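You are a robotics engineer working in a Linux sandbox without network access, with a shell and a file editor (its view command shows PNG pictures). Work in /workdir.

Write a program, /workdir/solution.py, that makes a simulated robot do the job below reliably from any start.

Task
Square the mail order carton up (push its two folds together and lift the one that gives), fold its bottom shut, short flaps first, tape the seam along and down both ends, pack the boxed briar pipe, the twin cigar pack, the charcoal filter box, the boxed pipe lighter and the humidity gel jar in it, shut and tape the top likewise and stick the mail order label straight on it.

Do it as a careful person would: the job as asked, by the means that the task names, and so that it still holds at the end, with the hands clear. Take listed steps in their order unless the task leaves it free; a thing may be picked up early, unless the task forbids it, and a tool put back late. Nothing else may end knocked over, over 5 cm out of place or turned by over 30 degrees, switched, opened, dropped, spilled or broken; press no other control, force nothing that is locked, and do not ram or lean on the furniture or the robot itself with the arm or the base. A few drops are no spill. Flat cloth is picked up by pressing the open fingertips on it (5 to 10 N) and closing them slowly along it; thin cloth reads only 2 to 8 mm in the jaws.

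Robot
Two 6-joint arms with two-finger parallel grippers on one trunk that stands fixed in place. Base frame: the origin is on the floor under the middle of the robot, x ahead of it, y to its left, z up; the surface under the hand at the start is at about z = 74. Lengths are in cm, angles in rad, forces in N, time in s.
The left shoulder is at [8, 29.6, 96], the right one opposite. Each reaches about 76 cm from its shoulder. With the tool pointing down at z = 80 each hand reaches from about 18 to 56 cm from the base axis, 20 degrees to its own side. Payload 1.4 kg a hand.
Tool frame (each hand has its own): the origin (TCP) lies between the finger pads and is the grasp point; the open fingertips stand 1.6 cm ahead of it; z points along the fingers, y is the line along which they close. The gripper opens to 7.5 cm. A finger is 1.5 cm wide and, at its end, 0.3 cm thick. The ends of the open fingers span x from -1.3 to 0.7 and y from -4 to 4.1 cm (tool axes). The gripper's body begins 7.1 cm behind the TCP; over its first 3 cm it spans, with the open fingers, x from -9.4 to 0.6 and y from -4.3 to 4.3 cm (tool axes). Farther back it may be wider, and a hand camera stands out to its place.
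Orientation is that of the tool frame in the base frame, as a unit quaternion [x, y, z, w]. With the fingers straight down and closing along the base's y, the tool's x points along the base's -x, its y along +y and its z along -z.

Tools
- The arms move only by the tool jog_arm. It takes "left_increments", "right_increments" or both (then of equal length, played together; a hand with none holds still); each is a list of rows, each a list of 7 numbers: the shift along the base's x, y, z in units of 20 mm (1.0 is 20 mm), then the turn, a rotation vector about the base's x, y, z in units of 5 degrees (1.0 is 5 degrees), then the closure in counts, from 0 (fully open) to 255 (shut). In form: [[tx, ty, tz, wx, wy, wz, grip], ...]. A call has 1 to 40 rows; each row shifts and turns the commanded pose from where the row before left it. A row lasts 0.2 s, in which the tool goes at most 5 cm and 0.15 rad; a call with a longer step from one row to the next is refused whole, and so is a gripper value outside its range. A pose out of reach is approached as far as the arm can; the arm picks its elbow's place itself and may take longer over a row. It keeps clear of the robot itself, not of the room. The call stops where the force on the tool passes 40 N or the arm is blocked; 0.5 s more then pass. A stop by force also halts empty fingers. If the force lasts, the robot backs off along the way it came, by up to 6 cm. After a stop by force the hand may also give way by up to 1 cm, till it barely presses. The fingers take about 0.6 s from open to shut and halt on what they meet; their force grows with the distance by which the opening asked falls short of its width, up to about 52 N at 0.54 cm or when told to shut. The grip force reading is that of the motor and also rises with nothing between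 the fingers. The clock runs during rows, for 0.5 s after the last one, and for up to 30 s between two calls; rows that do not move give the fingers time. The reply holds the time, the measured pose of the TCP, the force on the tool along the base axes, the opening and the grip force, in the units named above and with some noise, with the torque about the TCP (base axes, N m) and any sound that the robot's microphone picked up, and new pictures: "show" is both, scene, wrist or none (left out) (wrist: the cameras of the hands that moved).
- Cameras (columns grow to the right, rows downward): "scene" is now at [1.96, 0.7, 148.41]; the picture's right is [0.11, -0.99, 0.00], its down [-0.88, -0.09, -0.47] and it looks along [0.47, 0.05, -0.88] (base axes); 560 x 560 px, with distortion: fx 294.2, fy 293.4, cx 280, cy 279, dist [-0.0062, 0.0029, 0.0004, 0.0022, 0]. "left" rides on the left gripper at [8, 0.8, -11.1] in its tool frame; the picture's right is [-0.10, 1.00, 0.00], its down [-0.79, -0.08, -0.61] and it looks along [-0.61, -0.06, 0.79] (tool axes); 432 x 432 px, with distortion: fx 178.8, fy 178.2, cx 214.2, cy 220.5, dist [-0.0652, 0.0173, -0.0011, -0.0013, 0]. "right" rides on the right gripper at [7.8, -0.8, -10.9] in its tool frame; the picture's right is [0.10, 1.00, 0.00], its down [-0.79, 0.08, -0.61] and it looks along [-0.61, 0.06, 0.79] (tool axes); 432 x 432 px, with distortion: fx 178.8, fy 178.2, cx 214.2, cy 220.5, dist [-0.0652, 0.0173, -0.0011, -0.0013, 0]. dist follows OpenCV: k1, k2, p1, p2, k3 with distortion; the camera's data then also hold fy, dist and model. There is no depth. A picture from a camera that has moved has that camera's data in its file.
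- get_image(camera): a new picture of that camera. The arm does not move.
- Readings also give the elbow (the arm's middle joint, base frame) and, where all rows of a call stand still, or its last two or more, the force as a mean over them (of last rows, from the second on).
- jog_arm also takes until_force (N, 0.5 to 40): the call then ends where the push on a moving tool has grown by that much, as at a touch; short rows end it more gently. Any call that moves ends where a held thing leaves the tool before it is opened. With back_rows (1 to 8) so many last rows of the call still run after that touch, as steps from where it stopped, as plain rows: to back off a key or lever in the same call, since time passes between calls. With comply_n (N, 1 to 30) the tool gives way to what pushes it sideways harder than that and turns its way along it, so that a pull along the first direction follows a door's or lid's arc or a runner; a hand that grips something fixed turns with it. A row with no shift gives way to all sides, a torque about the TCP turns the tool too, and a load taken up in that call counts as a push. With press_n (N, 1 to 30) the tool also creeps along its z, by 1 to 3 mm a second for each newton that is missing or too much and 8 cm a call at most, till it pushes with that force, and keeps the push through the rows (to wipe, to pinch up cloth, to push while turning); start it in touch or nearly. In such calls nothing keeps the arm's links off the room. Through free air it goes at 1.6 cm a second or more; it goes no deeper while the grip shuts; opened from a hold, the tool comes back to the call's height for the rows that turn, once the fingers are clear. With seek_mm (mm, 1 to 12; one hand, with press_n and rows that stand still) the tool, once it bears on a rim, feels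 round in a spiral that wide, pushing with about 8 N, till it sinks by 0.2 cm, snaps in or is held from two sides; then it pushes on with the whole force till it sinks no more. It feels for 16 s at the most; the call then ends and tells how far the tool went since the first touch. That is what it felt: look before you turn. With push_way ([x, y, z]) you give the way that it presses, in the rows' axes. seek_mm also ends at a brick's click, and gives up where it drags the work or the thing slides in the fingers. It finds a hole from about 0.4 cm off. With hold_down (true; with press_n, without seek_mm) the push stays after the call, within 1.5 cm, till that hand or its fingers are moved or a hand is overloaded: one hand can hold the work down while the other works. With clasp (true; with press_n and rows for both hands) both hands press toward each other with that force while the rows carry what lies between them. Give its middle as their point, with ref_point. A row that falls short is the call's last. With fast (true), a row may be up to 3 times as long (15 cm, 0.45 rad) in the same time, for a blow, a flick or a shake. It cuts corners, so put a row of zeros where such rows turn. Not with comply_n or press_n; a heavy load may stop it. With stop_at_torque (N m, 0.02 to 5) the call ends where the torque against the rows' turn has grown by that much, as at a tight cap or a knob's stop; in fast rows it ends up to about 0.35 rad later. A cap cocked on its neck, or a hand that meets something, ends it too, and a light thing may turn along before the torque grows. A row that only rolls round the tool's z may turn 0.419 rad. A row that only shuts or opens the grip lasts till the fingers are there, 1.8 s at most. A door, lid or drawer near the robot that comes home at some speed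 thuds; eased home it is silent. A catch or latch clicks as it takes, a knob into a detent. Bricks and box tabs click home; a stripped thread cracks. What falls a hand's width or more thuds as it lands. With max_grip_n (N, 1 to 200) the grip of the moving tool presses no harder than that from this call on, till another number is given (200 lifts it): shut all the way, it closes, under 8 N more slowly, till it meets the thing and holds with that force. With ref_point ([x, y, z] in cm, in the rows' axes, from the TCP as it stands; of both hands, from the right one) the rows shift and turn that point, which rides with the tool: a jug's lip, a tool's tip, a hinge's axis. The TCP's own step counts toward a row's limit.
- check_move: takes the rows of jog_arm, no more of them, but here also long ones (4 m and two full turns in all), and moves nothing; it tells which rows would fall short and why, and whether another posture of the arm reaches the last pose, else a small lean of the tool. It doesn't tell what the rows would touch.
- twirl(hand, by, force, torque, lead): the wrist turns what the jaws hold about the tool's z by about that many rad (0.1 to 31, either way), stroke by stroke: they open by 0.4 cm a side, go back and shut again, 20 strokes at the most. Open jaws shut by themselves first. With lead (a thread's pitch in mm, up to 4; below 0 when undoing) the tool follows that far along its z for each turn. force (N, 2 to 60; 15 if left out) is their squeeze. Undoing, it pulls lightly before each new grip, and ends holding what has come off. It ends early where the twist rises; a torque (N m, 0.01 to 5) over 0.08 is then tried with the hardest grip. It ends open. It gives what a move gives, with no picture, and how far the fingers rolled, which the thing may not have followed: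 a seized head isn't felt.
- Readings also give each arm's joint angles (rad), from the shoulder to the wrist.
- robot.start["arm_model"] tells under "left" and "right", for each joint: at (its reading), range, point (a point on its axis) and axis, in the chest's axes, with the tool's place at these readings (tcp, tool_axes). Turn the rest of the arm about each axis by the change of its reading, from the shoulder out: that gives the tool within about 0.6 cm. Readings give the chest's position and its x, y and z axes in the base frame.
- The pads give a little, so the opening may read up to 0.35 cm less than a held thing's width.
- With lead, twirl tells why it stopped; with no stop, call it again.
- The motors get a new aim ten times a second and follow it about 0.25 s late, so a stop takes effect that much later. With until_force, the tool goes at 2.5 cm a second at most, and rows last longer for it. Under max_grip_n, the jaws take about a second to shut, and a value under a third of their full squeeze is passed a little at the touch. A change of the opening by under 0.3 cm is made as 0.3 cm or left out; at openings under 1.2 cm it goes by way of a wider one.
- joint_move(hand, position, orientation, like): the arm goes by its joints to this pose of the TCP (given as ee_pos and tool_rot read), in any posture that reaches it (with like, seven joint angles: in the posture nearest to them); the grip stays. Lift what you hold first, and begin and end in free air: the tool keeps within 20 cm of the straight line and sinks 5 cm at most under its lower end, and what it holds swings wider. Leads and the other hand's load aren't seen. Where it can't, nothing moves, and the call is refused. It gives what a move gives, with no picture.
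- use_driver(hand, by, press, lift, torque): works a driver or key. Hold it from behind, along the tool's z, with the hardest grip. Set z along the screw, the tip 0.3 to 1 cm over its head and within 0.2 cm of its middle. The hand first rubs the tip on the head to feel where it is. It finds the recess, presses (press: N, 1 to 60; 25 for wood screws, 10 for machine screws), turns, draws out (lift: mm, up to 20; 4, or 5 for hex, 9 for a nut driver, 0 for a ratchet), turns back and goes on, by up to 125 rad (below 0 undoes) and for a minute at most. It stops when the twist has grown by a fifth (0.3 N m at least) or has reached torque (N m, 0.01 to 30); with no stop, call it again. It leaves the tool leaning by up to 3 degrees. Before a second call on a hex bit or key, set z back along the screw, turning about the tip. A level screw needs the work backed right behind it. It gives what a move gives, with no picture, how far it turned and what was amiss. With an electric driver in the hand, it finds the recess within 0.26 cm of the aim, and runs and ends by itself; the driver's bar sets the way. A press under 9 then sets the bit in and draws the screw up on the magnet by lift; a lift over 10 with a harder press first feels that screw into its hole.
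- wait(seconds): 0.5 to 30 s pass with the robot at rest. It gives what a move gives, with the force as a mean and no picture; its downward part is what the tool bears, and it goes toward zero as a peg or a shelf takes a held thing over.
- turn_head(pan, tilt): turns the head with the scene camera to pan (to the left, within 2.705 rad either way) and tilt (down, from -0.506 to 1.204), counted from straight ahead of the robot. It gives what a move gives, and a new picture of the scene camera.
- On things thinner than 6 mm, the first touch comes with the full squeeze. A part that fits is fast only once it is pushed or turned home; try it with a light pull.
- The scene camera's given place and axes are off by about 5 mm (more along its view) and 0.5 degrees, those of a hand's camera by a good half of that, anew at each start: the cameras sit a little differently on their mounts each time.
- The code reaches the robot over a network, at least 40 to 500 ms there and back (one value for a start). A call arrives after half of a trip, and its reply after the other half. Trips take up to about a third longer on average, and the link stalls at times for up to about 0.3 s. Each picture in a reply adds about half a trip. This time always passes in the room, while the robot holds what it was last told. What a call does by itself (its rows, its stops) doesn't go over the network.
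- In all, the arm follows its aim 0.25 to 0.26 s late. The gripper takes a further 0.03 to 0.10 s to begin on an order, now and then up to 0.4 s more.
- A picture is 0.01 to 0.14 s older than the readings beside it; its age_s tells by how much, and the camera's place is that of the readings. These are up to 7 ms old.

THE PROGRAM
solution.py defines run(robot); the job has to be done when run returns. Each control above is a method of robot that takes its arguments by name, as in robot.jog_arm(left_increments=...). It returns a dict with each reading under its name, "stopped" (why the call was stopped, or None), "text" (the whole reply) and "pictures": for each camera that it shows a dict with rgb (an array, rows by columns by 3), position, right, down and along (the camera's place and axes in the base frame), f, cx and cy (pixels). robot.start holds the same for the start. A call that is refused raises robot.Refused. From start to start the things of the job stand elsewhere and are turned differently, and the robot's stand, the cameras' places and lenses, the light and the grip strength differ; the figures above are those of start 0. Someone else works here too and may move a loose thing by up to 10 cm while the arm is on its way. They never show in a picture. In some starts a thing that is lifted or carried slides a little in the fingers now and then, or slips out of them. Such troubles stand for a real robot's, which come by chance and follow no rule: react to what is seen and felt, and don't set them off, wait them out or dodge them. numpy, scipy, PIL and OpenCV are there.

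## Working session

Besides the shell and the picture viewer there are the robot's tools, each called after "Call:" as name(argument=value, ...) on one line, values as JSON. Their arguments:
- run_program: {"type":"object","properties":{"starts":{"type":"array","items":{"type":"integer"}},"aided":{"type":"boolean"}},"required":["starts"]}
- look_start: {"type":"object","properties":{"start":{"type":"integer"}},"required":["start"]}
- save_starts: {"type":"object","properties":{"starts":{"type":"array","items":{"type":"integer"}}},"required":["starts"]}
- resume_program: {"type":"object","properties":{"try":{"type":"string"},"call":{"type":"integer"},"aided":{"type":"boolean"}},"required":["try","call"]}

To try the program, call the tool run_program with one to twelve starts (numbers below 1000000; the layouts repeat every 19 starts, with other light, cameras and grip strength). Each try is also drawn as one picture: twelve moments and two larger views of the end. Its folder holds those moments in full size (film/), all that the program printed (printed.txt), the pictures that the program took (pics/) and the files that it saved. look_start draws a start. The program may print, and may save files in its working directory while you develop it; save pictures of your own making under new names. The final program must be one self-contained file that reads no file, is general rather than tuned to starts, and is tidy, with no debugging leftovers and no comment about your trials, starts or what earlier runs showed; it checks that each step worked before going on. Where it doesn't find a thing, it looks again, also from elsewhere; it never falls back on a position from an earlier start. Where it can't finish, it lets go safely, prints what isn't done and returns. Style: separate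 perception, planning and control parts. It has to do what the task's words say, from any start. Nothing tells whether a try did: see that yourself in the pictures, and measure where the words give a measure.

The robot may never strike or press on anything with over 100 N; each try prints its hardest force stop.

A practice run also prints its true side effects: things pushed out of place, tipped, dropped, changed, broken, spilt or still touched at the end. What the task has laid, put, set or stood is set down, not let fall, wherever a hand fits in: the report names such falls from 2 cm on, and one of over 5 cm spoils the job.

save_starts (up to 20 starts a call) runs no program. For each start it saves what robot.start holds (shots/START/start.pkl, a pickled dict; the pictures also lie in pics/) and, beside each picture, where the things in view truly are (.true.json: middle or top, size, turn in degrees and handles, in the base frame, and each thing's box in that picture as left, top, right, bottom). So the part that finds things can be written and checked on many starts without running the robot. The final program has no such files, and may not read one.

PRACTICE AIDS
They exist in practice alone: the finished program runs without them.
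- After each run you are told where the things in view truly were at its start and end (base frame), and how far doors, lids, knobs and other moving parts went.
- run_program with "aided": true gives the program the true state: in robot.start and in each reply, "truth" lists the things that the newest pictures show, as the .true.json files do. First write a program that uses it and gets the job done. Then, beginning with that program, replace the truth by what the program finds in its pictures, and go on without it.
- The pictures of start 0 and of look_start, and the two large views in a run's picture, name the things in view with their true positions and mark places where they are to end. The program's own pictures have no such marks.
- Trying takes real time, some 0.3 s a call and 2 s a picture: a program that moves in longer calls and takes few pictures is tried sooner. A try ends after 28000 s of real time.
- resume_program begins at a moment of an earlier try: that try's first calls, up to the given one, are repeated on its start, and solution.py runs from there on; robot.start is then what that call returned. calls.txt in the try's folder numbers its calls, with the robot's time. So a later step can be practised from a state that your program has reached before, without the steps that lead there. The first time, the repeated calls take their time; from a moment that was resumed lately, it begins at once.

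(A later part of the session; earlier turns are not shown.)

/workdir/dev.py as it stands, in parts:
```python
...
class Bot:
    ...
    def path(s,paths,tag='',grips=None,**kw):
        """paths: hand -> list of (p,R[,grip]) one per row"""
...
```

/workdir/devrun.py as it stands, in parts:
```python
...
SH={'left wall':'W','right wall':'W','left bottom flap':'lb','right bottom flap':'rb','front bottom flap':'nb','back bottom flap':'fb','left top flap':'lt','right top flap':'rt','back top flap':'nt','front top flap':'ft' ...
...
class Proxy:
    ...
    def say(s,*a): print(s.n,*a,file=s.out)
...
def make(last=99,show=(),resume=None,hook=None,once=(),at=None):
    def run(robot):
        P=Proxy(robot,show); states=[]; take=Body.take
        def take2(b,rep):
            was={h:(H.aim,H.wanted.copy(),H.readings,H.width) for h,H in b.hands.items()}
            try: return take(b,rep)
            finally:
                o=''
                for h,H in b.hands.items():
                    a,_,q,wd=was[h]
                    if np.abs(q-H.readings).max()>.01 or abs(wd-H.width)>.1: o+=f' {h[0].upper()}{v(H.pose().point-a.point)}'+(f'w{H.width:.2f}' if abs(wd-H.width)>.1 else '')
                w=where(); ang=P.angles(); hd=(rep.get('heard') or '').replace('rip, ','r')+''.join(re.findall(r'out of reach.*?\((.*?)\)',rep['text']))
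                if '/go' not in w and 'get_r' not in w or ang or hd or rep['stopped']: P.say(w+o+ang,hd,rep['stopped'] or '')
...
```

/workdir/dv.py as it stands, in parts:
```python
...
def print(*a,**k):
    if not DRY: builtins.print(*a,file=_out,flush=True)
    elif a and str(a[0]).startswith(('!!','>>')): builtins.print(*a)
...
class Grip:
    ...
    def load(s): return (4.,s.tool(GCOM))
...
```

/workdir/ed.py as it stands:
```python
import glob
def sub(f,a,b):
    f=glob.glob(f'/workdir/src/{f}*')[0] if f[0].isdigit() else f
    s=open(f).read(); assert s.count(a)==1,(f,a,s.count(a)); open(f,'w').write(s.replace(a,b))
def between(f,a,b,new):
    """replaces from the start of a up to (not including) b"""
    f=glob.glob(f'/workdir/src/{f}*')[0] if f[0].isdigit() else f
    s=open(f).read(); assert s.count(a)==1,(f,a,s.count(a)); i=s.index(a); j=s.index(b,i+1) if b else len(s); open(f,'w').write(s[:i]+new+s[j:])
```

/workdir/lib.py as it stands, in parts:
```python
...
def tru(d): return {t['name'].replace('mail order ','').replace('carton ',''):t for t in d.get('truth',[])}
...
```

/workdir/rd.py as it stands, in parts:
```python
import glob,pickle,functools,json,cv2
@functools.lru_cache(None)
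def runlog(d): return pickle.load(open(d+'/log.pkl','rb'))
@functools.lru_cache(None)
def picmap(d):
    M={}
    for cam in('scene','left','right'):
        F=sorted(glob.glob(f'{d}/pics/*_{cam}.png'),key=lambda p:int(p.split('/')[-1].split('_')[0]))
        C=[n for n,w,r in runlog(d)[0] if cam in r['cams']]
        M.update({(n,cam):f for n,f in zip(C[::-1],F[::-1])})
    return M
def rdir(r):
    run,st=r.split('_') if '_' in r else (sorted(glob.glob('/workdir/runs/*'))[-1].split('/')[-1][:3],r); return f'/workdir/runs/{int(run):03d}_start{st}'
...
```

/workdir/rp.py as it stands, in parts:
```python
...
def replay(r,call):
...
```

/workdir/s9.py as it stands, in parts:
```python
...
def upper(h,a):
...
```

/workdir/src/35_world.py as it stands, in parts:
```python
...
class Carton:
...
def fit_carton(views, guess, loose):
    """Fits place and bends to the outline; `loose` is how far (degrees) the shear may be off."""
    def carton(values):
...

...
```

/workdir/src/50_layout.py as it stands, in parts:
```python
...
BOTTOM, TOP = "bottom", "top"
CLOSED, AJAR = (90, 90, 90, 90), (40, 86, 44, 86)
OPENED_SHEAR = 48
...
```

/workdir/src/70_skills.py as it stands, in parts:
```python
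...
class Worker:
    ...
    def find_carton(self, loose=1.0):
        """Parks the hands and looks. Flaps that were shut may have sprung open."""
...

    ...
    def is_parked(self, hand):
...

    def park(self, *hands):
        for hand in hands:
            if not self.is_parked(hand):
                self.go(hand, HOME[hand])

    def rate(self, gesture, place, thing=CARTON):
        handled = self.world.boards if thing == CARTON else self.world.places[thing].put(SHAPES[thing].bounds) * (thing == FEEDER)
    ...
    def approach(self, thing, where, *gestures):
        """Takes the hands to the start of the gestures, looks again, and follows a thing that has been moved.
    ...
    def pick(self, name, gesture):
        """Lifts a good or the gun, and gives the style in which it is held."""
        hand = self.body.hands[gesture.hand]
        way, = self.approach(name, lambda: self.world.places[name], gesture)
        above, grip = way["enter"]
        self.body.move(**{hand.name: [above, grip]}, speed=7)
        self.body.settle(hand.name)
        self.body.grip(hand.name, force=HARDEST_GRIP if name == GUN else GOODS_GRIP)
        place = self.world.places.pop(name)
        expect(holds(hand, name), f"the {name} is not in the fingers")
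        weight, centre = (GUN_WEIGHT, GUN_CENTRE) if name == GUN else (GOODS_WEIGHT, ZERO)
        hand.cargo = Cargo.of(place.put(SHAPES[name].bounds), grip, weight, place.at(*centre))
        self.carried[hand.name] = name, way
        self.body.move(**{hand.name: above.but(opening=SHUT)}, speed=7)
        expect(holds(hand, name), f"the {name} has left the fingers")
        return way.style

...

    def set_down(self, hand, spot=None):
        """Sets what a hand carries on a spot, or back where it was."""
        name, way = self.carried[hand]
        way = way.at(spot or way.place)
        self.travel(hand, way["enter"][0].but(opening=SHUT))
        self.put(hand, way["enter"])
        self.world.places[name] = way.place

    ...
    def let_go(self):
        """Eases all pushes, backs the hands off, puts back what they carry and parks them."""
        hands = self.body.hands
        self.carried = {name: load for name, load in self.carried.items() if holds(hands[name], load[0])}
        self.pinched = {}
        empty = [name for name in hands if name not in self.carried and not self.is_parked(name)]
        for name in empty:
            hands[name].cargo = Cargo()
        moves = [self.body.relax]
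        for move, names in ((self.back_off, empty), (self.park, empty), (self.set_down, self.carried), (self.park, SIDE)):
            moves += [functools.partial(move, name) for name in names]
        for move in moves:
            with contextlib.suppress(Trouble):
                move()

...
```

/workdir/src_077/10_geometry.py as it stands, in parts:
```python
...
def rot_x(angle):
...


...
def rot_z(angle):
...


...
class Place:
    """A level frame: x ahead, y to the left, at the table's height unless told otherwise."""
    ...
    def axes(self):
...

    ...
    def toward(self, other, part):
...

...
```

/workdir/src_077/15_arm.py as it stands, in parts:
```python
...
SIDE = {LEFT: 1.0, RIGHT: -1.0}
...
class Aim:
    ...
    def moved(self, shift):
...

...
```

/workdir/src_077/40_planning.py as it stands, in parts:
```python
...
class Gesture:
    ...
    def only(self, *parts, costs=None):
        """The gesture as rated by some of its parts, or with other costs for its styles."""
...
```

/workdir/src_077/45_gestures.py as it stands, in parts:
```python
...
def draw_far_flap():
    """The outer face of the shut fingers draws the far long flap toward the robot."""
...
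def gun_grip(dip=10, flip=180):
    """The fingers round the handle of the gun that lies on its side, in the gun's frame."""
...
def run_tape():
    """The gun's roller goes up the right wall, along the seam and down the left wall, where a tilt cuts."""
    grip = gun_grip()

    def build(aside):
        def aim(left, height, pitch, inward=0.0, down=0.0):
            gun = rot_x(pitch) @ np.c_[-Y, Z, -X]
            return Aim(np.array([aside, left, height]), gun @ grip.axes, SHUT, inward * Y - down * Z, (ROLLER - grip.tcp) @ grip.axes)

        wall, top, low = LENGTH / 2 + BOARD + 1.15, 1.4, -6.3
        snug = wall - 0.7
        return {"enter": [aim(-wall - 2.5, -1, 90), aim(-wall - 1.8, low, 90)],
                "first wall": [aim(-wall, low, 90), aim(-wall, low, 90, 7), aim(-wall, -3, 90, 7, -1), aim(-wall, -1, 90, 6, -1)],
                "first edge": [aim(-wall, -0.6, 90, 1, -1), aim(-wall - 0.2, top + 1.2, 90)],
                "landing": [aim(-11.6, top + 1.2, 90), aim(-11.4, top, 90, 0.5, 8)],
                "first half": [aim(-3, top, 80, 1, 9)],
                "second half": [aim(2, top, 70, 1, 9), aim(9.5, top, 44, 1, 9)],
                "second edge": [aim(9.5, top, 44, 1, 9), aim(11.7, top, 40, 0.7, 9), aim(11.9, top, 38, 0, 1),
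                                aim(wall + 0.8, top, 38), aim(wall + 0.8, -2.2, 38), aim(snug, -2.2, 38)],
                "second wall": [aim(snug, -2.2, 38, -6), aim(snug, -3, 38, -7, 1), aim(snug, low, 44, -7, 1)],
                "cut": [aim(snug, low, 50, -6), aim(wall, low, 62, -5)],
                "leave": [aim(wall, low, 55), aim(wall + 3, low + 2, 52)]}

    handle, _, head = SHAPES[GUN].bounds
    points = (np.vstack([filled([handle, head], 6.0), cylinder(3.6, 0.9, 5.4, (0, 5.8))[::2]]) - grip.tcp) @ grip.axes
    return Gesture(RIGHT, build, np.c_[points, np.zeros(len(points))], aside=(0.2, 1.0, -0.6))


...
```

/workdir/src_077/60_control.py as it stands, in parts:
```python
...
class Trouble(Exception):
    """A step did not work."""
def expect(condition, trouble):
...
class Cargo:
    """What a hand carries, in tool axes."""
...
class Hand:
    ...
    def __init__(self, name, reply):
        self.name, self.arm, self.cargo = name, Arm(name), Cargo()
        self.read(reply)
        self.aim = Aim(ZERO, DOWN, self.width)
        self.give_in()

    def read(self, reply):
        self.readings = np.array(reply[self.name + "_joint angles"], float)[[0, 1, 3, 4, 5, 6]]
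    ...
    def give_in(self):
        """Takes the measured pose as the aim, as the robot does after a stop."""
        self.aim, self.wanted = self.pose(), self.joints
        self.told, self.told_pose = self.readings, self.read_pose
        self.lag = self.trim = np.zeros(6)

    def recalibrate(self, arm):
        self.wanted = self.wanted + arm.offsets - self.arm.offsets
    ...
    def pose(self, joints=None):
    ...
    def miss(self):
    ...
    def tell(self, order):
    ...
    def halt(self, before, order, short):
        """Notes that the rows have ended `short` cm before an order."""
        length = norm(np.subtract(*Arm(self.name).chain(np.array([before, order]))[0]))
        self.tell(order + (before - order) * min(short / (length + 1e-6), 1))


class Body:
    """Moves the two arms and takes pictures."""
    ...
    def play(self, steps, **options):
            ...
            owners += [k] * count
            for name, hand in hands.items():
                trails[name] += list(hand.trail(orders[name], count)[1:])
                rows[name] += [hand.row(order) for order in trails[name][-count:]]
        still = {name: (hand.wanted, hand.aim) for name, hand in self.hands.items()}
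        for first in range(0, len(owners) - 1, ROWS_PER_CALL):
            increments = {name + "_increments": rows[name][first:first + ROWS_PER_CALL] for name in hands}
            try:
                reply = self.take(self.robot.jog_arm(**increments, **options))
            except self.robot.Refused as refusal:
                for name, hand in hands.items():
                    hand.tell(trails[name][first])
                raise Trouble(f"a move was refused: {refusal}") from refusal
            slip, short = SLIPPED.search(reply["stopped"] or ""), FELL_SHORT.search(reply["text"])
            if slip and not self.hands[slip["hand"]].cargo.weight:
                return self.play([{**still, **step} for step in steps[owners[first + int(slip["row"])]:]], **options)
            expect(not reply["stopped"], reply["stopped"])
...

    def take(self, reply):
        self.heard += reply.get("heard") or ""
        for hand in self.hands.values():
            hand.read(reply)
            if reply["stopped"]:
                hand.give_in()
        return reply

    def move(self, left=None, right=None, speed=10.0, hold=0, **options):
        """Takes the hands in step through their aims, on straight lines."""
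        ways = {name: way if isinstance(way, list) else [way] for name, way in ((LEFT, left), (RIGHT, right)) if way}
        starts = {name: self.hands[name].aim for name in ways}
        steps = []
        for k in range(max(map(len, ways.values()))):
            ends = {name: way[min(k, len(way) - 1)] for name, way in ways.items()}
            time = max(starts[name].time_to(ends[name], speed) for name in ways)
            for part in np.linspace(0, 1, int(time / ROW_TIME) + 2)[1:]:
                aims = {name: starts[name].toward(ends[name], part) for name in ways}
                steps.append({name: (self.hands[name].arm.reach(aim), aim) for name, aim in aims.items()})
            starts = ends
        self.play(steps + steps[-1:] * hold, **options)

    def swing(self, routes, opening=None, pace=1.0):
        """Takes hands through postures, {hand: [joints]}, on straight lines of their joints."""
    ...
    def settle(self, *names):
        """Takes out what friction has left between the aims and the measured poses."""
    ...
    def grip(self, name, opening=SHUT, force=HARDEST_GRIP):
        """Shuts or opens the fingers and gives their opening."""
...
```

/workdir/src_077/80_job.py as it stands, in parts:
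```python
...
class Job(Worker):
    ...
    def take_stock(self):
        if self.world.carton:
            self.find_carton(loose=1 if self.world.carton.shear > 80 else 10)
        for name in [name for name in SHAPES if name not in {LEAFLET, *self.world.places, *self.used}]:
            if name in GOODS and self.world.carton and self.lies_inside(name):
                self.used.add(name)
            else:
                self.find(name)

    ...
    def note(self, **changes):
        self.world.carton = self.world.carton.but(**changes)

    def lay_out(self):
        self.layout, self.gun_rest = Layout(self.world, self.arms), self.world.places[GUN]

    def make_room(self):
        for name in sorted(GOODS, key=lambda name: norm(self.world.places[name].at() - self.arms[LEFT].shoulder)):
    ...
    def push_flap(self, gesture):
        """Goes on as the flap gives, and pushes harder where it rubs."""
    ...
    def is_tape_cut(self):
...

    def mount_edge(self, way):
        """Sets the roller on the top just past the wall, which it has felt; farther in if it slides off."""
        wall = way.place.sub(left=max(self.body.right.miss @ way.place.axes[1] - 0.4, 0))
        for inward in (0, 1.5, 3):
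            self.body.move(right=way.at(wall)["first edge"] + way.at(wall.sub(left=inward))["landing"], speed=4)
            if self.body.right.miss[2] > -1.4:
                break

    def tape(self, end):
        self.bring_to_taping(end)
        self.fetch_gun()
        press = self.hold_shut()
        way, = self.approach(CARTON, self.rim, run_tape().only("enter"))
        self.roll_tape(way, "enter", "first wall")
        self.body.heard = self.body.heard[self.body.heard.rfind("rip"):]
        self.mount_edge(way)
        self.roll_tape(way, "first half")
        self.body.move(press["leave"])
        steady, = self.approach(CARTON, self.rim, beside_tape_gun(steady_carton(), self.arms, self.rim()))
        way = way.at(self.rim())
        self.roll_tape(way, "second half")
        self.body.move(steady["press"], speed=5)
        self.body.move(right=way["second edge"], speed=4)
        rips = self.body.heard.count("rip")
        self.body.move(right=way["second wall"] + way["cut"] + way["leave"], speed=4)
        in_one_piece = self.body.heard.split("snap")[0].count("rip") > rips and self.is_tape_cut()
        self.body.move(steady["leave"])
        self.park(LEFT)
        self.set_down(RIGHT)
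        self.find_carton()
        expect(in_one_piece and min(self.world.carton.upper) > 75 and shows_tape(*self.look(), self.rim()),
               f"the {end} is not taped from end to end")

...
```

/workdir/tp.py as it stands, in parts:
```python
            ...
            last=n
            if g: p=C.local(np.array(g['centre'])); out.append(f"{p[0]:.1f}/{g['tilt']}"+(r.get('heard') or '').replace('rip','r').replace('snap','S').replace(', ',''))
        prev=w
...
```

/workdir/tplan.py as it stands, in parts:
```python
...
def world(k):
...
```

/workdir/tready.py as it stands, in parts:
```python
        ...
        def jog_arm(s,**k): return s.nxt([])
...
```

```bash
cd /workdir && cat > t.py <<'E'
from rd import *
from lib import *
d=rdir('082_23'); H=pickle.load(open(glob.glob(rdir('077_23')+'/ck4_*')[0],'rb'))[2][RIGHT]
G=gun_grip()
for n,w,r in runlog(d)[0][1:-1]:
    g=tru(r)['red tape gun']; H.read(r); R=rot_z(57.1).T@H.pose().axes@G.axes.T
    print(n,g['yaw']+33,g['tilt'],'model axis',np.degrees(R[1:,2]).round(1),'noseyaw %.1f'%np.degrees(np.arctan2(R[0,0],-R[1,0])),np.round(H.readings,2),r['right_moment'])
E
python3 t.py | sed -n '1p;3p;6p;9p;13,25p'; sed -e "s/{p\[0\]:.1f}\/{g\['tilt'\]}/{wrap(g['yaw']-C.yaw,90):.0f}\/{g['tilt']}/" tp.py > t.py; python3 t.py 072 077 | awk '{print $1,$2,$(NF-2),$(NF-1),$NF}' | paste - - | column -t
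```

```text
214 5.0 92 model axis [0.2 0.3] noseyaw -0.5 [ 1.38 -0.42  2.37 -0.22  2.1  -0.73] [-0.69, -0.56, -0.16]
216 5.0 92 model axis [0.2 0.3] noseyaw -0.5 [ 1.38 -0.42  2.37 -0.22  2.1  -0.73] [-0.51, -0.67, -0.09]
219 4.0 91 model axis [0.3 0.7] noseyaw -0.9 [ 1.54 -0.32  2.38 -0.33  2.28 -0.82] [0.04, 0.2, 0.0]
222 5.0 91 model axis [-0.1  0.7] noseyaw -0.5 [ 1.64 -0.25  2.34 -0.34  2.37 -0.81] [0.08, 0.22, 0.07]
226 5.0 91 model axis [0.2 0.3] noseyaw -0.5 [ 1.64 -0.19  2.44 -0.51  2.37 -0.81] [0.06, 0.24, 0.02]
227 5.0 91 model axis [-0.2  0.2] noseyaw 0.1 [ 1.61 -0.21  2.46 -0.52  2.34 -0.82] [0.22, 0.31, -0.05]
228 7.0 92 model axis [-1.2 -0.1] noseyaw 1.2 [ 1.6  -0.23  2.46 -0.52  2.31 -0.82] [0.1, 0.35, -0.08]
229 7.0 92 model axis [-0.9  0. ] noseyaw 0.9 [ 1.59 -0.23  2.47 -0.52  2.31 -0.83] [0.64, 1.04, -0.04]
230 7.0 92 model axis [-1.   0.4] noseyaw 0.6 [ 1.6  -0.21  2.49 -0.56  2.31 -0.83] [0.63, 1.02, 0.12]
231 6.0 92 model axis [-0.4  0.1] noseyaw 0.3 [ 1.57 -0.22  2.51 -0.57  2.29 -0.78] [0.72, 0.95, -0.01]
232 6.0 92 model axis [0.  0.1] noseyaw -0.1 [ 1.55 -0.22  2.53 -0.58  2.27 -0.75] [0.71, 1.02, -0.16]
233 7.0 92 model axis [-0.2  0. ] noseyaw 0.2 [ 1.52 -0.23  2.56 -0.6   2.23 -0.72] [0.78, 1.02, 0.01]
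234 8.0 93 model axis [-0.8 -0.4] noseyaw 1.3 [ 1.44 -0.32  2.55 -0.51  2.13 -0.64] [0.71, 0.9, -0.17]
235 14.0 96 model axis [-0.4 -3. ] noseyaw 6.0 [ 1.26 -0.44  2.49 -0.37  1.93 -0.47] [0.37, 0.78, -0.13]
236 7.0 93 model axis [-0.4 -0.3] noseyaw 0.8 [ 1.38 -0.36  2.51 -0.41  2.07 -0.53] [0.27, 0.35, -0.1]
237 5.0 92 model axis [0.2 0.6] noseyaw -1.0 [ 1.43 -0.35  2.5  -0.4   2.12 -0.55] [0.26, 0.19, 0.07]
238 5.0 92 model axis [-0.   0.3] noseyaw -0.4 [ 1.46 -0.34  2.48 -0.4   2.15 -0.55] [0.2, 0.26, 0.07]bash: column: command not found
awk: cmd. line:1: (FILENAME=- FNR=5) fatal: attempt to access field -1
```

```bash
cd /workdir && python3 t.py 077 
```

```text
077_21 |235 25/89 1/90r -11/90r 2/90rr 1/90rrr 2/89r 1/90rS
      |477 12/90 43/90rSr 20/89r -1/90rr -0/89rrr 1/88r -1/89rSrS
077_22 |176 12/90 20/90r 12/90r -4/89rr -4/89r -0/89rrr 4/90r 1/90rS
      |395 13/90 -30/89rSr 21/90r -4/89rr 0/89rrr 1/89r -2/89rSrS
077_23 |206 15/93 33/93r 27/93r 19/93rr 4/92rrr 7/92r 5/92S
      |249 -4/90 1/90r 7/90r 1/90rr 1/90rrr 6/91r 4/91S
      |292 29/93 29/93r 27/93r 18/93rr 3/91rrr 6/92r 4/91rS
      |524 -15/90 -38/90rSr 11/90r 0/90rr 1/90rrr 2/90r 1/90rSrS
077_25 
077_27 |240 11/90 10/90r 8/90r 3/90rr 0/89rrr 2/90rr 0/89rS
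077_29 |297 -32/91 -38/92r -26/91r 8/91rr 1/90rrr 3/90r 1/90rS
      |546 -30/91 37/90rSr -11/90r -1/90rr 0/89rrr 1/89r -2/89rSrS
077_31 |200 4/90 -9/90r 4/90r -2/90rr 1/89rrr 4/90r 1/89rS
      |417 -45/91 23/91rSr 0/90r 0/90rr 1/90rrr 2/90rr 0/90rSrS
077_32 |170 15/90 1/90r -9/90r 0/90rr 0/90rrr 2/90r -2/89r
      |225 1/90 12/90r -3/90r 1/90rr -0/90rrr 2/90r -0/89rS
      |446 22/89 40/90rSr 30/89r -2/90rr -0/90rrr 1/89r -1/89rSrS
077_34 |249 -6/90 37/91r 30/91r 4/91rr 0/90rrr 4/91r 2/91rS
      |487 5/94 0/94
077_35 |215 -28/91 -38/92r -9/90r 3/90rr 2/90rrr 3/91r 1/91rS
      |460 -31/91 28/91rSr -5/90r 1/90rrr 1/90rrr 2/90r 0/90rSrS
077_36 
077_37 |210 -23/91 -40/91r -43/91r 9/91rr 1/90rrr 4/91r 1/91rS
      |443 -28/90 -23/91rSr 38/91rr 3/90rr 0/90rrr 1/89r -1/89rSrS
```

```bash
cd /workdir && sed -n 1,75p src/15_arm.py; cat > solution.py <<'E'
import sys; sys.path.insert(0,'/workdir')
from lib import *
def run(robot):
    b=Body(robot); o=open('out.txt','w')
    def P(*a): print(*a,file=o,flush=True)
    def tour(tag):
        for q in (CALIBRATION_POSTURES[1],CALIBRATION_POSTURES[2],None):
            b.swing({h:[HOME[h] if q is None else q] for h in SIDE}); P(tag,*[np.round(H.read_pose[0]-H.told_pose[0],2) for H in b.hands.values()],np.round(np.degrees(b.left.readings-b.left.told),1))
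    b.swing({h:[HOME[h]] for h in SIDE}); tour('first')
    for k in range(3):
        try: b.move(b.left.aim.moved(-6*Z+3*X),b.right.aim.moved(-6*Z+3*X),until_force=0.5)
        except Trouble as e: P(e)
    b.swing({h:[HOME[h]] for h in SIDE}); tour('after stop')
    for h,H in b.hands.items():
        r=robot.joint_move(hand=h,position=H.told_pose[0].tolist(),orientation=Rotation.from_matrix(H.told_pose[1]).as_quat().tolist(),like=np.insert(H.told,2,0).tolist()); P(r['text'][:300]); b.take(r)
        P(np.round(H.read_pose[0]-H.told_pose[0],2))
    tour('after jm')
E
```

```text
# ======================================================================================
# Arm model
# ======================================================================================

LEFT, RIGHT = "left", "right"
SIDE = {LEFT: 1.0, RIGHT: -1.0}
TIP = np.array([0.0, 0.0, 1.6])
WIDE, SHUT = 7.5, 0.0
JOINT_LOW = np.array([-2.55, -1.5, 0.42, -1.52, 0.2, -2.04])
JOINT_HIGH = np.array([3.0, 2.03, 2.9, 1.52, 2.95, 2.04])
SERVO_STIFFNESS = np.array([80.0, 80.0, 80.0, 10.0, 10.0, 10.0])


@dataclass
class Aim:
    """The tool point `ref` is at `point` and pushes there with `force` and `moment`."""
    point: np.ndarray
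    axes: np.ndarray
    opening: float = SHUT
    force: np.ndarray = field(default_factory=ZERO.copy)
    ref: np.ndarray = field(default_factory=TIP.copy)
    moment: np.ndarray = field(default_factory=ZERO.copy)

    @property
    def tcp(self):
        return self.point - self.axes @ self.ref

    def but(self, **changes):
        return replace(self, **changes)

    def moved(self, shift):
        return self.but(point=self.point + shift)

    def backed(self, distance):
        return self.moved(-distance * self.axes[:, 2])

    def put(self, place):
        """The aim in the base frame, if it is told in that of a place."""
        rotation = rot_z(place.yaw)
        return self.but(point=place.at(*self.point), axes=rotation @ self.axes,
                        force=rotation @ self.force, moment=rotation @ self.moment)

    def relaxed(self):
        return self.but(force=ZERO, moment=ZERO)

    def about(self, ref):
        """The same aim, told for another tool point."""
        shift = self.axes @ np.subtract(ref, self.ref)
        return self.but(point=self.point + shift, ref=ref, moment=self.moment - np.cross(shift / 100, self.force))

    def time_to(self, other, speed):
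        turned = np.degrees(norm(to_rotvec(other.axes @ self.axes.T)))
        return max(norm(self.about(other.ref).point - other.point) / speed, turned / 33, norm(other.force - self.force) / 20)

    def toward(self, other, part):
        start = self.about(other.ref)

        def blend(name):
            return getattr(start, name) * (1 - part) + getattr(other, name) * part

        axes = from_rotvec(to_rotvec(other.axes @ start.axes.T) * part) @ start.axes
        return other.but(point=blend("point"), axes=axes, force=blend("force"), moment=blend("moment"))


@functools.lru_cache(maxsize=None)
def hand_balls(side, opening):
    """Balls (x, y, z, radius) that fill the gripper and its camera, in tool axes."""
    balls = [(8.1, 0.8 * side, -12.1, 2.0)]
    balls += [(x, 0, -12.1, 0.9) for x in (0, 1.8, 3.6, 5.4)]
    balls += [(-4.4, 0, z, 3.1) for z in (-10.5, -14, -17)]
    balls += [(x, y, -8.1, 1.1) for x in (-8.5, -6.4, -4.4, -2.4, -0.3) for y in (-3.3, 3.3)]
    balls += [(x, y, -8.1, 1.1) for x in (-8.5, -0.3) for y in (-1.1, 1.1)]
    for z, heel in ((1.4, -1.0), (0.4, -2.0), (-0.8, -3.2), (-2.2, -4.5), (-3.9, -6.2), (-6.1, -9.4)):
        radius = min(0.15 + 0.135 * (1.6 - z), 1.1)
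        for x in np.linspace(0.65 - radius, heel + radius, 2 + int(-heel / 4)):
```

Call:
run_program(starts=[34], aided=true)

```text
start 34: the program ran to its end; ended at 49 s after 16 calls; force stops 0; side effects: none; picture: runs/083_start34/film.png
truly, at the start (base frame, cm): mail order carton middle [44.0, -17.1, 74.2], turned -97.0 degrees; boxed briar pipe middle [65.8, 3.0, 75.9], turned 126.0 degrees; mail order carton inside top [39.6, -16.6, 82.8], turned -97.0 degrees; twin cigar pack middle [42.6, 4.9, 75.3], turned 126.0 degrees; charcoal filter box middle [47.6, 18.2, 75.7], turned -102.0 degrees; boxed pipe lighter middle [51.9, 27.2, 75.4], turned 63.0 degrees; humidity gel jar middle [62.7, 22.4, 75.9], turned 127.0 degrees; mail order label middle [68.0, -50.2, 81.5], turned -114.0 degrees; mail order carton front bottom flap middle [34.7, -16.0, 74.2], turned to 0.0 degrees (shut 90.0, open 0.0); mail order carton left bottom flap middle [35.5, -12.1, 74.9], turned to 0.0 degrees (shut 90.0, open 0.0); mail order carton back bottom flap middle [32.6, -32.8, 75.2], turned to 0.0 degrees (shut 90.0, open 0.0); mail order carton left wall middle [44.5, -13.2, 74.9], turned to 2.0 degrees (shut 90.0, open 0.0); mail order carton back wall middle [41.9, -34.0, 75.2], turned to 178.0 degrees (shut 90.0, open 0.0); mail order carton front top flap middle [53.3, -18.3, 74.2], turned to 0.0 degrees (shut 90.0, open 0.0); mail order carton left top flap middle [53.4, -14.3, 74.9], turned to 0.0 degrees (shut 90.0, open 0.0); mail order carton back top flap middle [51.2, -35.2, 75.2], turned to 0.0 degrees (shut 90.0, open 0.0)
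truly, at the end (base frame, cm): mail order carton middle [44.0, -17.1, 74.2], turned -97.0 degrees; boxed briar pipe middle [65.8, 3.0, 75.9], turned 126.0 degrees; mail order carton inside top [39.6, -16.6, 82.8], turned -97.0 degrees; twin cigar pack middle [42.6, 4.9, 75.3], turned 126.0 degrees; charcoal filter box middle [47.6, 18.2, 75.7], turned -102.0 degrees; boxed pipe lighter middle [51.9, 27.2, 75.4], turned 63.0 degrees; humidity gel jar middle [62.7, 22.4, 75.9], turned 127.0 degrees; mail order label middle [68.0, -50.2, 81.5], turned -114.0 degrees; mail order carton back bottom flap middle [32.6, -32.8, 75.2], turned to 0.0 degrees (shut 90.0, open 0.0); mail order carton back wall middle [41.9, -34.0, 75.2], turned to 178.0 degrees (shut 90.0, open 0.0)
truly, parts that move: mail order carton front bottom flap turns from 90 (shut) to 0 (open) degrees: 0 at the start, 0 to 0 on the way, 0 at the end; mail order carton left bottom flap turns from 90 (shut) to 0 (open) degrees: 0 at the start, 0 to 0 on the way, 0 at the end; mail order carton back bottom flap turns from 90 (shut) to 0 (open) degrees: 0 at the start, 0 to 0 on the way, 0 at the end; mail order carton left wall turns from 90 (shut) to 0 (open) degrees: 2 at the start, 2 to 2 on the way, 2 at the end; mail order carton back wall turns from 90 (shut) to 0 (open) degrees: 178 at the start, 178 to 178 on the way, 178 at the end; mail order carton front top flap turns from 90 (shut) to 0 (open) degrees: 0 at the start, 0 to 0 on the way, 0 at the end; mail order carton left top flap turns from 90 (shut) to 0 (open) degrees: 0 at the start, 0 to 0 on the way, 0 at the end; mail order carton back top flap turns from 90 (shut) to 0 (open) degrees: 0 at the start, 0 to 0 on the way, 0 at the end
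```

```bash
cd /workdir && cat $(ls -d runs/* | tail -1)/out.txt
```

```text
first [0.14 0.12 0.43] [0.08 0.12 0.33] [-0.4 -0.3 -0.7  0.6 -0.4 -0.6]
first [-0.03  0.14  0.02] [-0.13 -0.04 -0.09] [-0.4 -0.3  0.1 -0.1 -0.5 -0.2]
first [-0.08  0.07  0.01] [0.01 0.08 0.09] [-0.1  0.3 -0.4  0.6  0.1 -0.2]
stopped in row 1 (left hand): the force on the tool changed by as much as was asked; the commanded pose now lies on the row's line, as far along as the tool got
stopped in row 1 (right hand): the force on the tool changed by as much as was asked; the commanded pose now lies on the row's line, as far along as the tool got
stopped in row 1 (left hand): the force on the tool changed by as much as was asked; the commanded pose now lies on the row's line, as far along as the tool got
after stop [0.19 0.03 0.5 ] [0.14 0.02 0.42] [-0.  -0.6 -0.6  0.4  0.1 -0.4]
after stop [-0.12  0.21  0.17] [-0.09 -0.06 -0.09] [-0.3 -0.9  0.4 -0.3 -0.2 -0.3]
after stop [ 0.08 -0.04  0.2 ] [0.16 0.11 0.14] [ 0.4  0.5 -0.9  0.6  0.5  0. ]
clock: 35.3
left_ee_pos: [31.15, 35.09, 111.94]
left_tool_rot: [-0.026, 0.889, 0.015, 0.457]
left_force: [1.9, -1.0, 2.9]
left_moment: [0.02, 0.03, 0.04]
left_grip_width: 7.5
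left_grip_force: 0.0
left_joint angles: [-0.3, -0.616, 0.0, 1.929, 0.892, 1.379, -0.143]
left_elbow: [-6.71, 26.12, 117.59]
r
[-0.08 -0.01  0.01]
clock: 36.1
left_ee_pos: [31.15, 35.09, 111.94]
left_tool_rot: [-0.026, 0.889, 0.015, 0.457]
left_force: [1.0, 0.0, 1.9]
left_moment: [0.03, 0.03, 0.02]
left_grip_width: 7.5
left_grip_force: 0.1
left_joint angles: [-0.3, -0.616, 0.0, 1.929, 0.892, 1.379, -0.143]
left_elbow: [-6.71, 26.12, 117.59]
ri
[0.01 0.05 0.1 ]
after jm [ 0.21 -0.04  0.35] [ 0.04 -0.01  0.28] [-0.3 -0.2 -0.5  0.2 -0.5 -0.4]
after jm [-0.14  0.02 -0.15] [-0.12  0.   -0.15] [-0.1 -0.4  0.6 -0.3 -0.5  0.2]
after jm [-0.07  0.09 -0.15] [-0.03  0.06 -0.13] [-0.2  0.3 -0.2  0.5 -0.1 -0.2]
```

```bash
cd /workdir && cat > e.py <<'E'
from ed import *
sub('60',"""        self.aim = Aim(ZERO, DOWN, self.width)
        self.give_in()
""","""        self.aim = Aim(ZERO, DOWN, self.width)
        self.give_in()
        self.adrift = False
""")
sub('60','''        self.lag = self.trim = np.zeros(6)
''','''        self.lag = self.trim = np.zeros(6)
        self.adrift = True
''')
sub('60','''        self.tell(order + (before - order) * min(short / (length + 1e-6), 1))
''','''        self.tell(order + (before - order) * min(short / (length + 1e-6), 1))
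        self.adrift = True
''')
sub('60',"reply = self.take(self.robot.jog_arm(**increments, **options))","reply = self.take(self.robot.jog_arm(**increments, **options), hands)")
between('60',"    def take(self","    def move(self",'''    def take(self, reply, moving):
        self.heard += reply.get("heard") or ""
        for name, hand in self.hands.items():
            if name in moving:
                hand.read(reply)
            if reply["stopped"]:
                hand.give_in()
            hand.read(reply)
        return reply

    def regain(self, name):
        """A stop leaves the robot's commanded pose uncertain. A move to a given pose, in free air, makes it known again."""
        hand = self.hands[name]
        if hand.adrift:
            tcp, axes = hand.told_pose
            with contextlib.suppress(self.robot.Refused):
                reply = self.robot.joint_move(hand=name, position=tcp.tolist(), like=np.insert(hand.told, 2, 0).tolist(),
                                              orientation=Rotation.from_matrix(axes).as_quat().tolist())
                hand.adrift = bool(self.take(reply, [name])["stopped"])

''')
sub('70','''                self.go(hand, HOME[hand])
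''','''                self.go(hand, HOME[hand])
            self.body.regain(hand)
''')
sub('70','''        self.body.settle(hand.name)
        self.body.grip(hand.name, force=HARDEST''','''        self.body.settle(hand.name)
        expect(hand.miss[2] < 1.7, f"the fingers have landed on the {name}")
        self.body.grip(hand.name, force=HARDEST''')
between('70',"        self.pinched = {}\n        empty","        for move in moves:",'''        empty = [name for name in hands if name not in self.carried and not self.is_parked(name)]
        for name in empty:
            hands[name].cargo = Cargo()
        moves = [self.body.relax]
        for move, names in ((self.back_off, set(empty) - set(self.pinched)), (self.release, SIDE), (self.park, empty),
                            (self.set_down, self.carried), (self.park, SIDE)):
            moves += [functools.partial(move, name) for name in sorted(names)]
''')
sub('80','''        if self.world.carton:
            self.find_carton(loose=1 if self.world.carton.shear > 80 else 10)
''','''        carton = self.world.carton
        if carton:
            if min(carton.upper[1::2]) > 40 and carton.upper[0] < 60:
                self.guesses.append(carton.but(upper=(AJAR[0], *carton.upper[1:])))
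            self.find_carton(loose=1 if carton.shear > 80 else 10)
''')
sub('50',"(40, 86, 44, 86)","(37, 86, 44, 86)")
between('80',"    def set_down(self","    def mount_edge",'''    def cut_tape(self, way):
        """Tilts the blade into the tape; again and farther in if the carton has given way."""
        for inward in (0, 1, 2):
            self.body.move(right=way.at(way.place.sub(left=-inward))["cut"], speed=4)
            if self.is_tape_cut():
                break
        self.body.move(right=way["leave"], speed=4)

    def set_down(self, hand, spot=None):
        """Tape that still ties the gun to the carton is first torn over the carton's edge."""
        if not self.is_tape_cut():
            with contextlib.suppress(Trouble):
                way, = self.approach(CARTON, self.rim, run_tape().only("enter"))
                self.body.move(right=way["enter"] + way["enter"][:1], speed=4)
            self.body.heard = ""
        super().set_down(hand, spot)

''')
sub('80','''        self.body.move(right=way["second wall"] + way["cut"] + way["leave"], speed=4)
''','''        self.body.move(right=way["second wall"], speed=4)
        self.cut_tape(way)
''')
sub('45','''    """The gun's roller goes up the right wall, along the seam and down the left wall, where a tilt cuts."""''','''    """The gun's roller goes up the right wall, along the seam and down the left wall, where a tilt cuts.

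    On the left wall the push twists the soft wrist, which a slight turn makes up for.
    """''')
sub('45',"gun = rot_x(pitch) @ np.c_[-Y, Z, -X]","gun = rot_z(np.interp(left, (9, 13), (0, -4))) @ rot_x(pitch) @ np.c_[-Y, Z, -X]")
sub('45','''"cut": [aim(snug, low, 50, -6), aim(wall, low, 62, -5)],
                "leave": [aim(wall, low, 55)''','''"cut": [aim(snug, low, 50, -6), aim(wall, low, 60, -5)],
                "leave": [aim(wall, low, 55)''')
E
python3 e.py; cat > t.py <<'E'
from rp import *
for r,c in(('077_36',238),('077_36',246),('077_36',254),('077_34',501),('077_34',467),('077_34',445)):
    job,views,a,T=replay(r,c); w=job.world; C=w.carton
    if c==238: C=C.but(place=Place(34.8,-10.3,-4.7))
    print(r,c,[(round(s,2),np.int32(k.upper).tolist()) for s,k in (fit_carton(views,C.but(upper=(n,*C.upper[1:])),1) for n in(0,30,37,50))])
E
python3 t.py
cat > solution.py <<'E'
import sys; sys.path.insert(0,'/workdir')
import devrun
from lib import *
from devrun import v
def hook(self,P):
    w=self.pinched[LEFT]
    self.body.move(w['fold'][0],speed=5); P.say({k:P.T[n]['now'] for n,k in devrun.SH.items() if n in P.T})
    self.body.move(w['fold'][0].toward(w['fold'][1],0.25),speed=5); P.say({k:P.T[n]['now'] for n,k in devrun.SH.items() if n in P.T})
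    self.push_flap(draw_far_flap())
    raise Trouble('done')
run=devrun.make(last=3,resume=('077_start36',3),at=221,hook=hook,show=(0,))
E
```

```text
077_36 238 [(np.float64(0.75), [1, 86, 4, 85]), (np.float64(0.94), [31, 86, 4, 85]), (np.float64(0.94), [32, 86, 4, 85]), (np.float64(0.88), [49, 86, 4, 85])]
077_36 246 [(np.float64(0.77), [0, 86, 5, 83]), (np.float64(0.93), [29, 86, 5, 83]), (np.float64(0.93), [30, 86, 5, 83]), (np.float64(0.87), [49, 86, 5, 83])]
077_36 254 [(np.float64(0.75), [0, 86, 5, 82]), (np.float64(0.91), [28, 86, 5, 82]), (np.float64(0.91), [29, 86, 5, 82]), (np.float64(0.85), [49, 86, 5, 82])]
077_34 501 [(np.float64(0.89), [0, 90, 89, 90]), (np.float64(0.91), [30, 90, 89, 90]), (np.float64(0.98), [49, 90, 89, 90]), (np.float64(0.98), [51, 90, 89, 90])]
077_34 467 [(np.float64(0.88), [0, 90, 89, 90]), (np.float64(0.91), [30, 90, 89, 90]), (np.float64(0.98), [47, 90, 89, 90]), (np.float64(0.98), [48, 90, 89, 90])]
077_34 445 [(np.float64(0.9), [0, 86, 42, 86]), (np.float64(0.98), [31, 86, 42, 86]), (np.float64(0.98), [31, 86, 42, 86]), (np.float64(0.93), [49, 86, 42, 86])]
```

Call:
resume_program(try="077_start36", call=221, aided=true)

```text
start 36: the program ran to its end; ended at 571 s after 1 calls; force stops 0; side effects: wc carton front bottom is still touched; picture: runs/084_start36/film.png
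truly, at the start (base frame, cm): boxed briar pipe middle [43.2, -30.4, 75.9], turned -130.0 degrees; mail order carton inside top [21.7, -16.9, 82.8], turned -122.0 degrees; twin cigar pack middle [50.5, -4.4, 75.3], turned -139.0 degrees; charcoal filter box middle [42.5, 3.3, 75.7], turned 90.0 degrees; boxed pipe lighter middle [31.0, 13.5, 75.4], turned -137.0 degrees; humidity gel jar middle [41.9, 16.0, 75.9], turned 11.0 degrees; mail order label middle [20.4, -59.2, 81.5], turned -122.0 degrees; mail order carton back top flap middle [24.3, -38.6, 75.2], turned to 0.0 degrees (shut 90.0, open 0.0); mail order carton front top flap middle [33.4, -24.2, 74.2], turned to 0.0 degrees (shut 90.0, open 0.0); mail order carton left top flap middle [35.2, -20.6, 74.9], turned to 0.0 degrees (shut 90.0, open 0.0); mail order carton back wall middle [16.4, -33.6, 75.2], turned to 178.0 degrees (shut 90.0, open 0.0); mail order carton left wall middle [27.6, -15.8, 74.9], turned to 2.0 degrees (shut 90.0, open 0.0); mail order carton back bottom flap middle [8.5, -28.6, 75.2], turned to 0.0 degrees (shut 90.0, open 0.0); mail order carton front bottom flap middle [17.5, -14.2, 74.2], turned to 0.0 degrees (shut 90.0, open 0.0); mail order carton left bottom flap middle [20.0, -11.0, 74.9], turned to 0.0 degrees (shut 90.0, open 0.0); carton leaflet middle [57.0, -42.1, 87.3], turned -122.0 degrees
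truly, at the end (base frame, cm): mail order carton middle [26.7, -16.7, 87.6], turned -66.0 degrees; boxed briar pipe middle [61.5, 19.3, 75.9], turned -30.0 degrees; mail order carton inside top [34.6, -13.1, 92.1], turned -66.0 degrees; twin cigar pack middle [44.4, 31.3, 75.3], turned 151.0 degrees; charcoal filter box middle [49.8, 19.1, 75.7], turned 90.0 degrees; boxed pipe lighter middle [37.5, 24.2, 75.4], turned -120.0 degrees; humidity gel jar middle [65.1, 6.6, 75.9], turned 47.0 degrees; mail order carton left bottom flap middle [31.1, -5.9, 92.4], turned to 89.3 degrees (shut 90.0, open 0.0); mail order carton left wall middle [29.5, -1.9, 87.6], turned to 87.7 degrees (shut 90.0, open 0.0); mail order carton back bottom flap middle [42.8, -10.1, 97.0], turned to 0.3 degrees (shut 90.0, open 0.0); mail order carton front bottom flap middle [30.5, -15.0, 94.1], turned to 71.6 degrees (shut 90.0, open 0.0); mail order carton left top flap middle [29.5, -1.8, 78.7], turned to -1.2 degrees (shut 90.0, open 0.0); mail order carton back wall middle [42.8, -10.1, 87.6], turned to 92.3 degrees (shut 90.0, open 0.0); mail order carton right bottom flap middle [38.4, -21.0, 92.5], turned to 88.0 degrees (shut 90.0, open 0.0); mail order carton front top flap middle [26.7, -16.7, 78.3], turned to 0.3 degrees (shut 90.0, open 0.0); mail order carton back top flap middle [42.7, -10.1, 78.3], turned to 1.2 degrees (shut 90.0, open 0.0)
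truly, parts that move: mail order carton back top flap turns from 90 (shut) to 0 (open) degrees: 0 at the start, -1 to 1.3 on the way, 1.2 at the end; mail order carton front top flap turns from 90 (shut) to 0 (open) degrees: 0 at the start, 0 to 2.8 on the way, 0.3 at the end; mail order carton left top flap turns from 90 (shut) to 0 (open) degrees: 0 at the start, -1.2 to 0 on the way, -1.2 at the end; mail order carton back wall turns from 90 (shut) to 0 (open) degrees: 178 at the start, 65.4 to 178 on the way, 92.3 at the end; mail order carton left wall turns from 90 (shut) to 0 (open) degrees: 2 at the start, 2 to 114.6 on the way, 87.7 at the end; mail order carton back bottom flap turns from 90 (shut) to 0 (open) degrees: 0 at the start, -5.9 to 6.5 on the way, 0.3 at the end; mail order carton front bottom flap turns from 90 (shut) to 0 (open) degrees: 0 at the start, -0.8 to 71.6 on the way, 71.6 at the end; mail order carton left bottom flap turns from 90 (shut) to 0 (open) degrees: 0 at the start, 0 to 131.8 on the way, 89.3 at the end
```

```bash
cd /workdir && cat $(ls -d runs/* | tail -1)/out.txt
```

```text
222 END ERROR Traceback (most recent call last):
  File "/workdir/devrun.py", line 82, in run
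    if hook: hook(job,P)
             ~~~~^^^^^^^
  File "solution.py", line 7, in hook
    self.body.move(w['fold'][0],speed=5); P.say({k:P.T[n]['now'] for n,k in devrun.SH.items() if n in P.T})
    ~~~~~~~~~~~~~~^^^^^^^^^^^^^^^^^^^^^^
  File "/workdir/src/60_control.py", line 195, in move
    self.play(steps + steps[-1:] * hold, **options)
    ~~~~~~~~~^^^^^^^^^^^^^^^^^^^^^^^^^^^^^^^^^^^^^^
  File "/workdir/src/60_control.py", line 147, in play
    reply = self.take(self.robot.jog_arm(**increments, **options), hands)
TypeError: make.<locals>.run.<locals>.take2() takes 2 positional arguments but 3 were given
```

```bash
cd /workdir && sed -i 's/def take2(b,rep):/def take2(b,rep,mv):/; s/try: return take(b,rep)/try: return take(b,rep,mv)/; s/^TN=/Hand.adrift=False\nTN=/' devrun.py
```

```text
(no output)
```

Call:
resume_program(try="077_start36", call=221, aided=true)

```text
start 36: the program ran to its end; ended at 591 s after 15 calls; force stops 0; side effects: wc carton front bottom is still touched; wc carton back bottom is still touched; picture: runs/085_start36/film.png
truly, at the start (base frame, cm): boxed briar pipe middle [43.2, -30.4, 75.9], turned -130.0 degrees; mail order carton inside top [21.7, -16.9, 82.8], turned -122.0 degrees; twin cigar pack middle [50.5, -4.4, 75.3], turned -139.0 degrees; charcoal filter box middle [42.5, 3.3, 75.7], turned 90.0 degrees; boxed pipe lighter middle [31.0, 13.5, 75.4], turned -137.0 degrees; humidity gel jar middle [41.9, 16.0, 75.9], turned 11.0 degrees; mail order label middle [20.4, -59.2, 81.5], turned -122.0 degrees; mail order carton back top flap middle [24.3, -38.6, 75.2], turned to 0.0 degrees (shut 90.0, open 0.0); mail order carton front top flap middle [33.4, -24.2, 74.2], turned to 0.0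 degrees (shut 90.0, open 0.0); mail order carton left top flap middle [35.2, -20.6, 74.9], turned to 0.0 degrees (shut 90.0, open 0.0); mail order carton back wall middle [16.4, -33.6, 75.2], turned to 178.0 degrees (shut 90.0, open 0.0); mail order carton left wall middle [27.6, -15.8, 74.9], turned to 2.0 degrees (shut 90.0, open 0.0); mail order carton back bottom flap middle [8.5, -28.6, 75.2], turned to 0.0 degrees (shut 90.0, open 0.0); mail order carton front bottom flap middle [17.5, -14.2, 74.2], turned to 0.0 degrees (shut 90.0, open 0.0); mail order carton left bottom flap middle [20.0, -11.0, 74.9], turned to 0.0 degrees (shut 90.0, open 0.0); carton leaflet middle [57.0, -42.1, 87.3], turned -122.0 degrees
truly, at the end (base frame, cm): mail order carton middle [23.8, -16.7, 87.6], turned -73.0 degrees; boxed briar pipe middle [61.5, 19.3, 75.9], turned -30.0 degrees; mail order carton inside top [32.1, -14.2, 92.1], turned -73.0 degrees; twin cigar pack middle [44.4, 31.3, 75.3], turned 151.0 degrees; charcoal filter box middle [49.8, 19.1, 75.7], turned 90.0 degrees; humidity gel jar middle [65.1, 6.6, 75.9], turned 47.0 degrees; mail order label middle [20.4, -59.2, 81.5], turned -122.0 degrees; mail order carton left bottom flap middle [29.7, -6.1, 92.4], turned to 88.4 degrees (shut 90.0, open 0.0); mail order carton back bottom flap middle [40.3, -11.6, 97.0], turned to 1.4 degrees (shut 90.0, open 0.0); mail order carton left wall middle [28.4, -2.0, 87.6], turned to 90.1 degrees (shut 90.0, open 0.0); mail order carton front bottom flap middle [27.6, -15.5, 94.4], turned to 67.2 degrees (shut 90.0, open 0.0); mail order carton right bottom flap middle [34.5, -22.2, 92.4], turned to 88.5 degrees (shut 90.0, open 0.0); mail order carton back wall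 middle [40.4, -11.6, 87.6], turned to 89.9 degrees (shut 90.0, open 0.0); mail order carton left top flap middle [28.4, -1.9, 78.7], turned to -1.2 degrees (shut 90.0, open 0.0); mail order carton right wall middle [35.8, -26.3, 87.6], turned to 90.1 degrees (shut 90.0, open 0.0); mail order carton front top flap middle [23.8, -16.7, 78.3], turned to 0.7 degrees (shut 90.0, open 0.0)
truly, parts that move: mail order carton back top flap turns from 90 (shut) to 0 (open) degrees: 0 at the start, 0 to 0 on the way, 0 at the end; mail order carton front top flap turns from 90 (shut) to 0 (open) degrees: 0 at the start, 0 to 0.7 on the way, 0.7 at the end; mail order carton left top flap turns from 90 (shut) to 0 (open) degrees: 0 at the start, -1.2 to 0 on the way, -1.2 at the end; mail order carton back wall turns from 90 (shut) to 0 (open) degrees: 178 at the start, 89.5 to 178 on the way, 89.9 at the end; mail order carton left wall turns from 90 (shut) to 0 (open) degrees: 2 at the start, 2 to 90.5 on the way, 90.1 at the end; mail order carton back bottom flap turns from 90 (shut) to 0 (open) degrees: 0 at the start, 0 to 12.9 on the way, 1.4 at the end; mail order carton front bottom flap turns from 90 (shut) to 0 (open) degrees: 0 at the start, 0 to 71.2 on the way, 67.2 at the end; mail order carton left bottom flap turns from 90 (shut) to 0 (open) degrees: 0 at the start, 0 to 89.3 on the way, 88.4 at the end
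```

```bash
cd /workdir && cat $(ls -d runs/* | tail -1)/out.txt
```

```text
222  L(-0.2,0.1,0.0) W88 lb89 rb88 nb71  
222 {'W': 87.7, 'lb': 89.3, 'rb': 87.9, 'nb': 71.2, 'fb': 0.3, 'lt': -1.2, 'ft': 0.2}
223  L(-0.3,-0.0,0.0) nb67  
223 {'W': 87.7, 'lb': 89.2, 'rb': 87.5, 'nb': 67.4, 'fb': 0.3, 'lt': -1.2, 'ft': 0.2}
223   plan push_flap190 r 0.0 0 -2.5
225   SEE 1 (34.6,-13.3,25.0) s87 [51 86  0 86] err (-0.5,-0.5,0.1)0.8 > (-0.2,-0.0,0.1)0.2
226 push_flap191 R(0.0,-0.2,-0.0)  
227 push_flap194 R(-0.2,-0.3,-0.4) fb11  
228 push_flap194 L(-1.3,-0.2,-0.1) R(0.4,-0.1,-0.1)  
229 push_flap194 L(-1.8,-0.2,-0.0) R(1.4,0.5,1.0)  
230 push_flap194  
231 push_flap194 R(0.9,0.4,0.8) W90  
232 push_flap194 L(-1.9,-0.3,-0.1) R(2.3,1.0,2.7)  
233 push_flap194 R(2.2,1.0,2.4)  
234 push_flap194  
235 push_flap200 L(-1.4,-0.1,-0.0) R(0.6,0.0,0.4) fb1  
235 END TROUBLE a flap did not fold
236 
```

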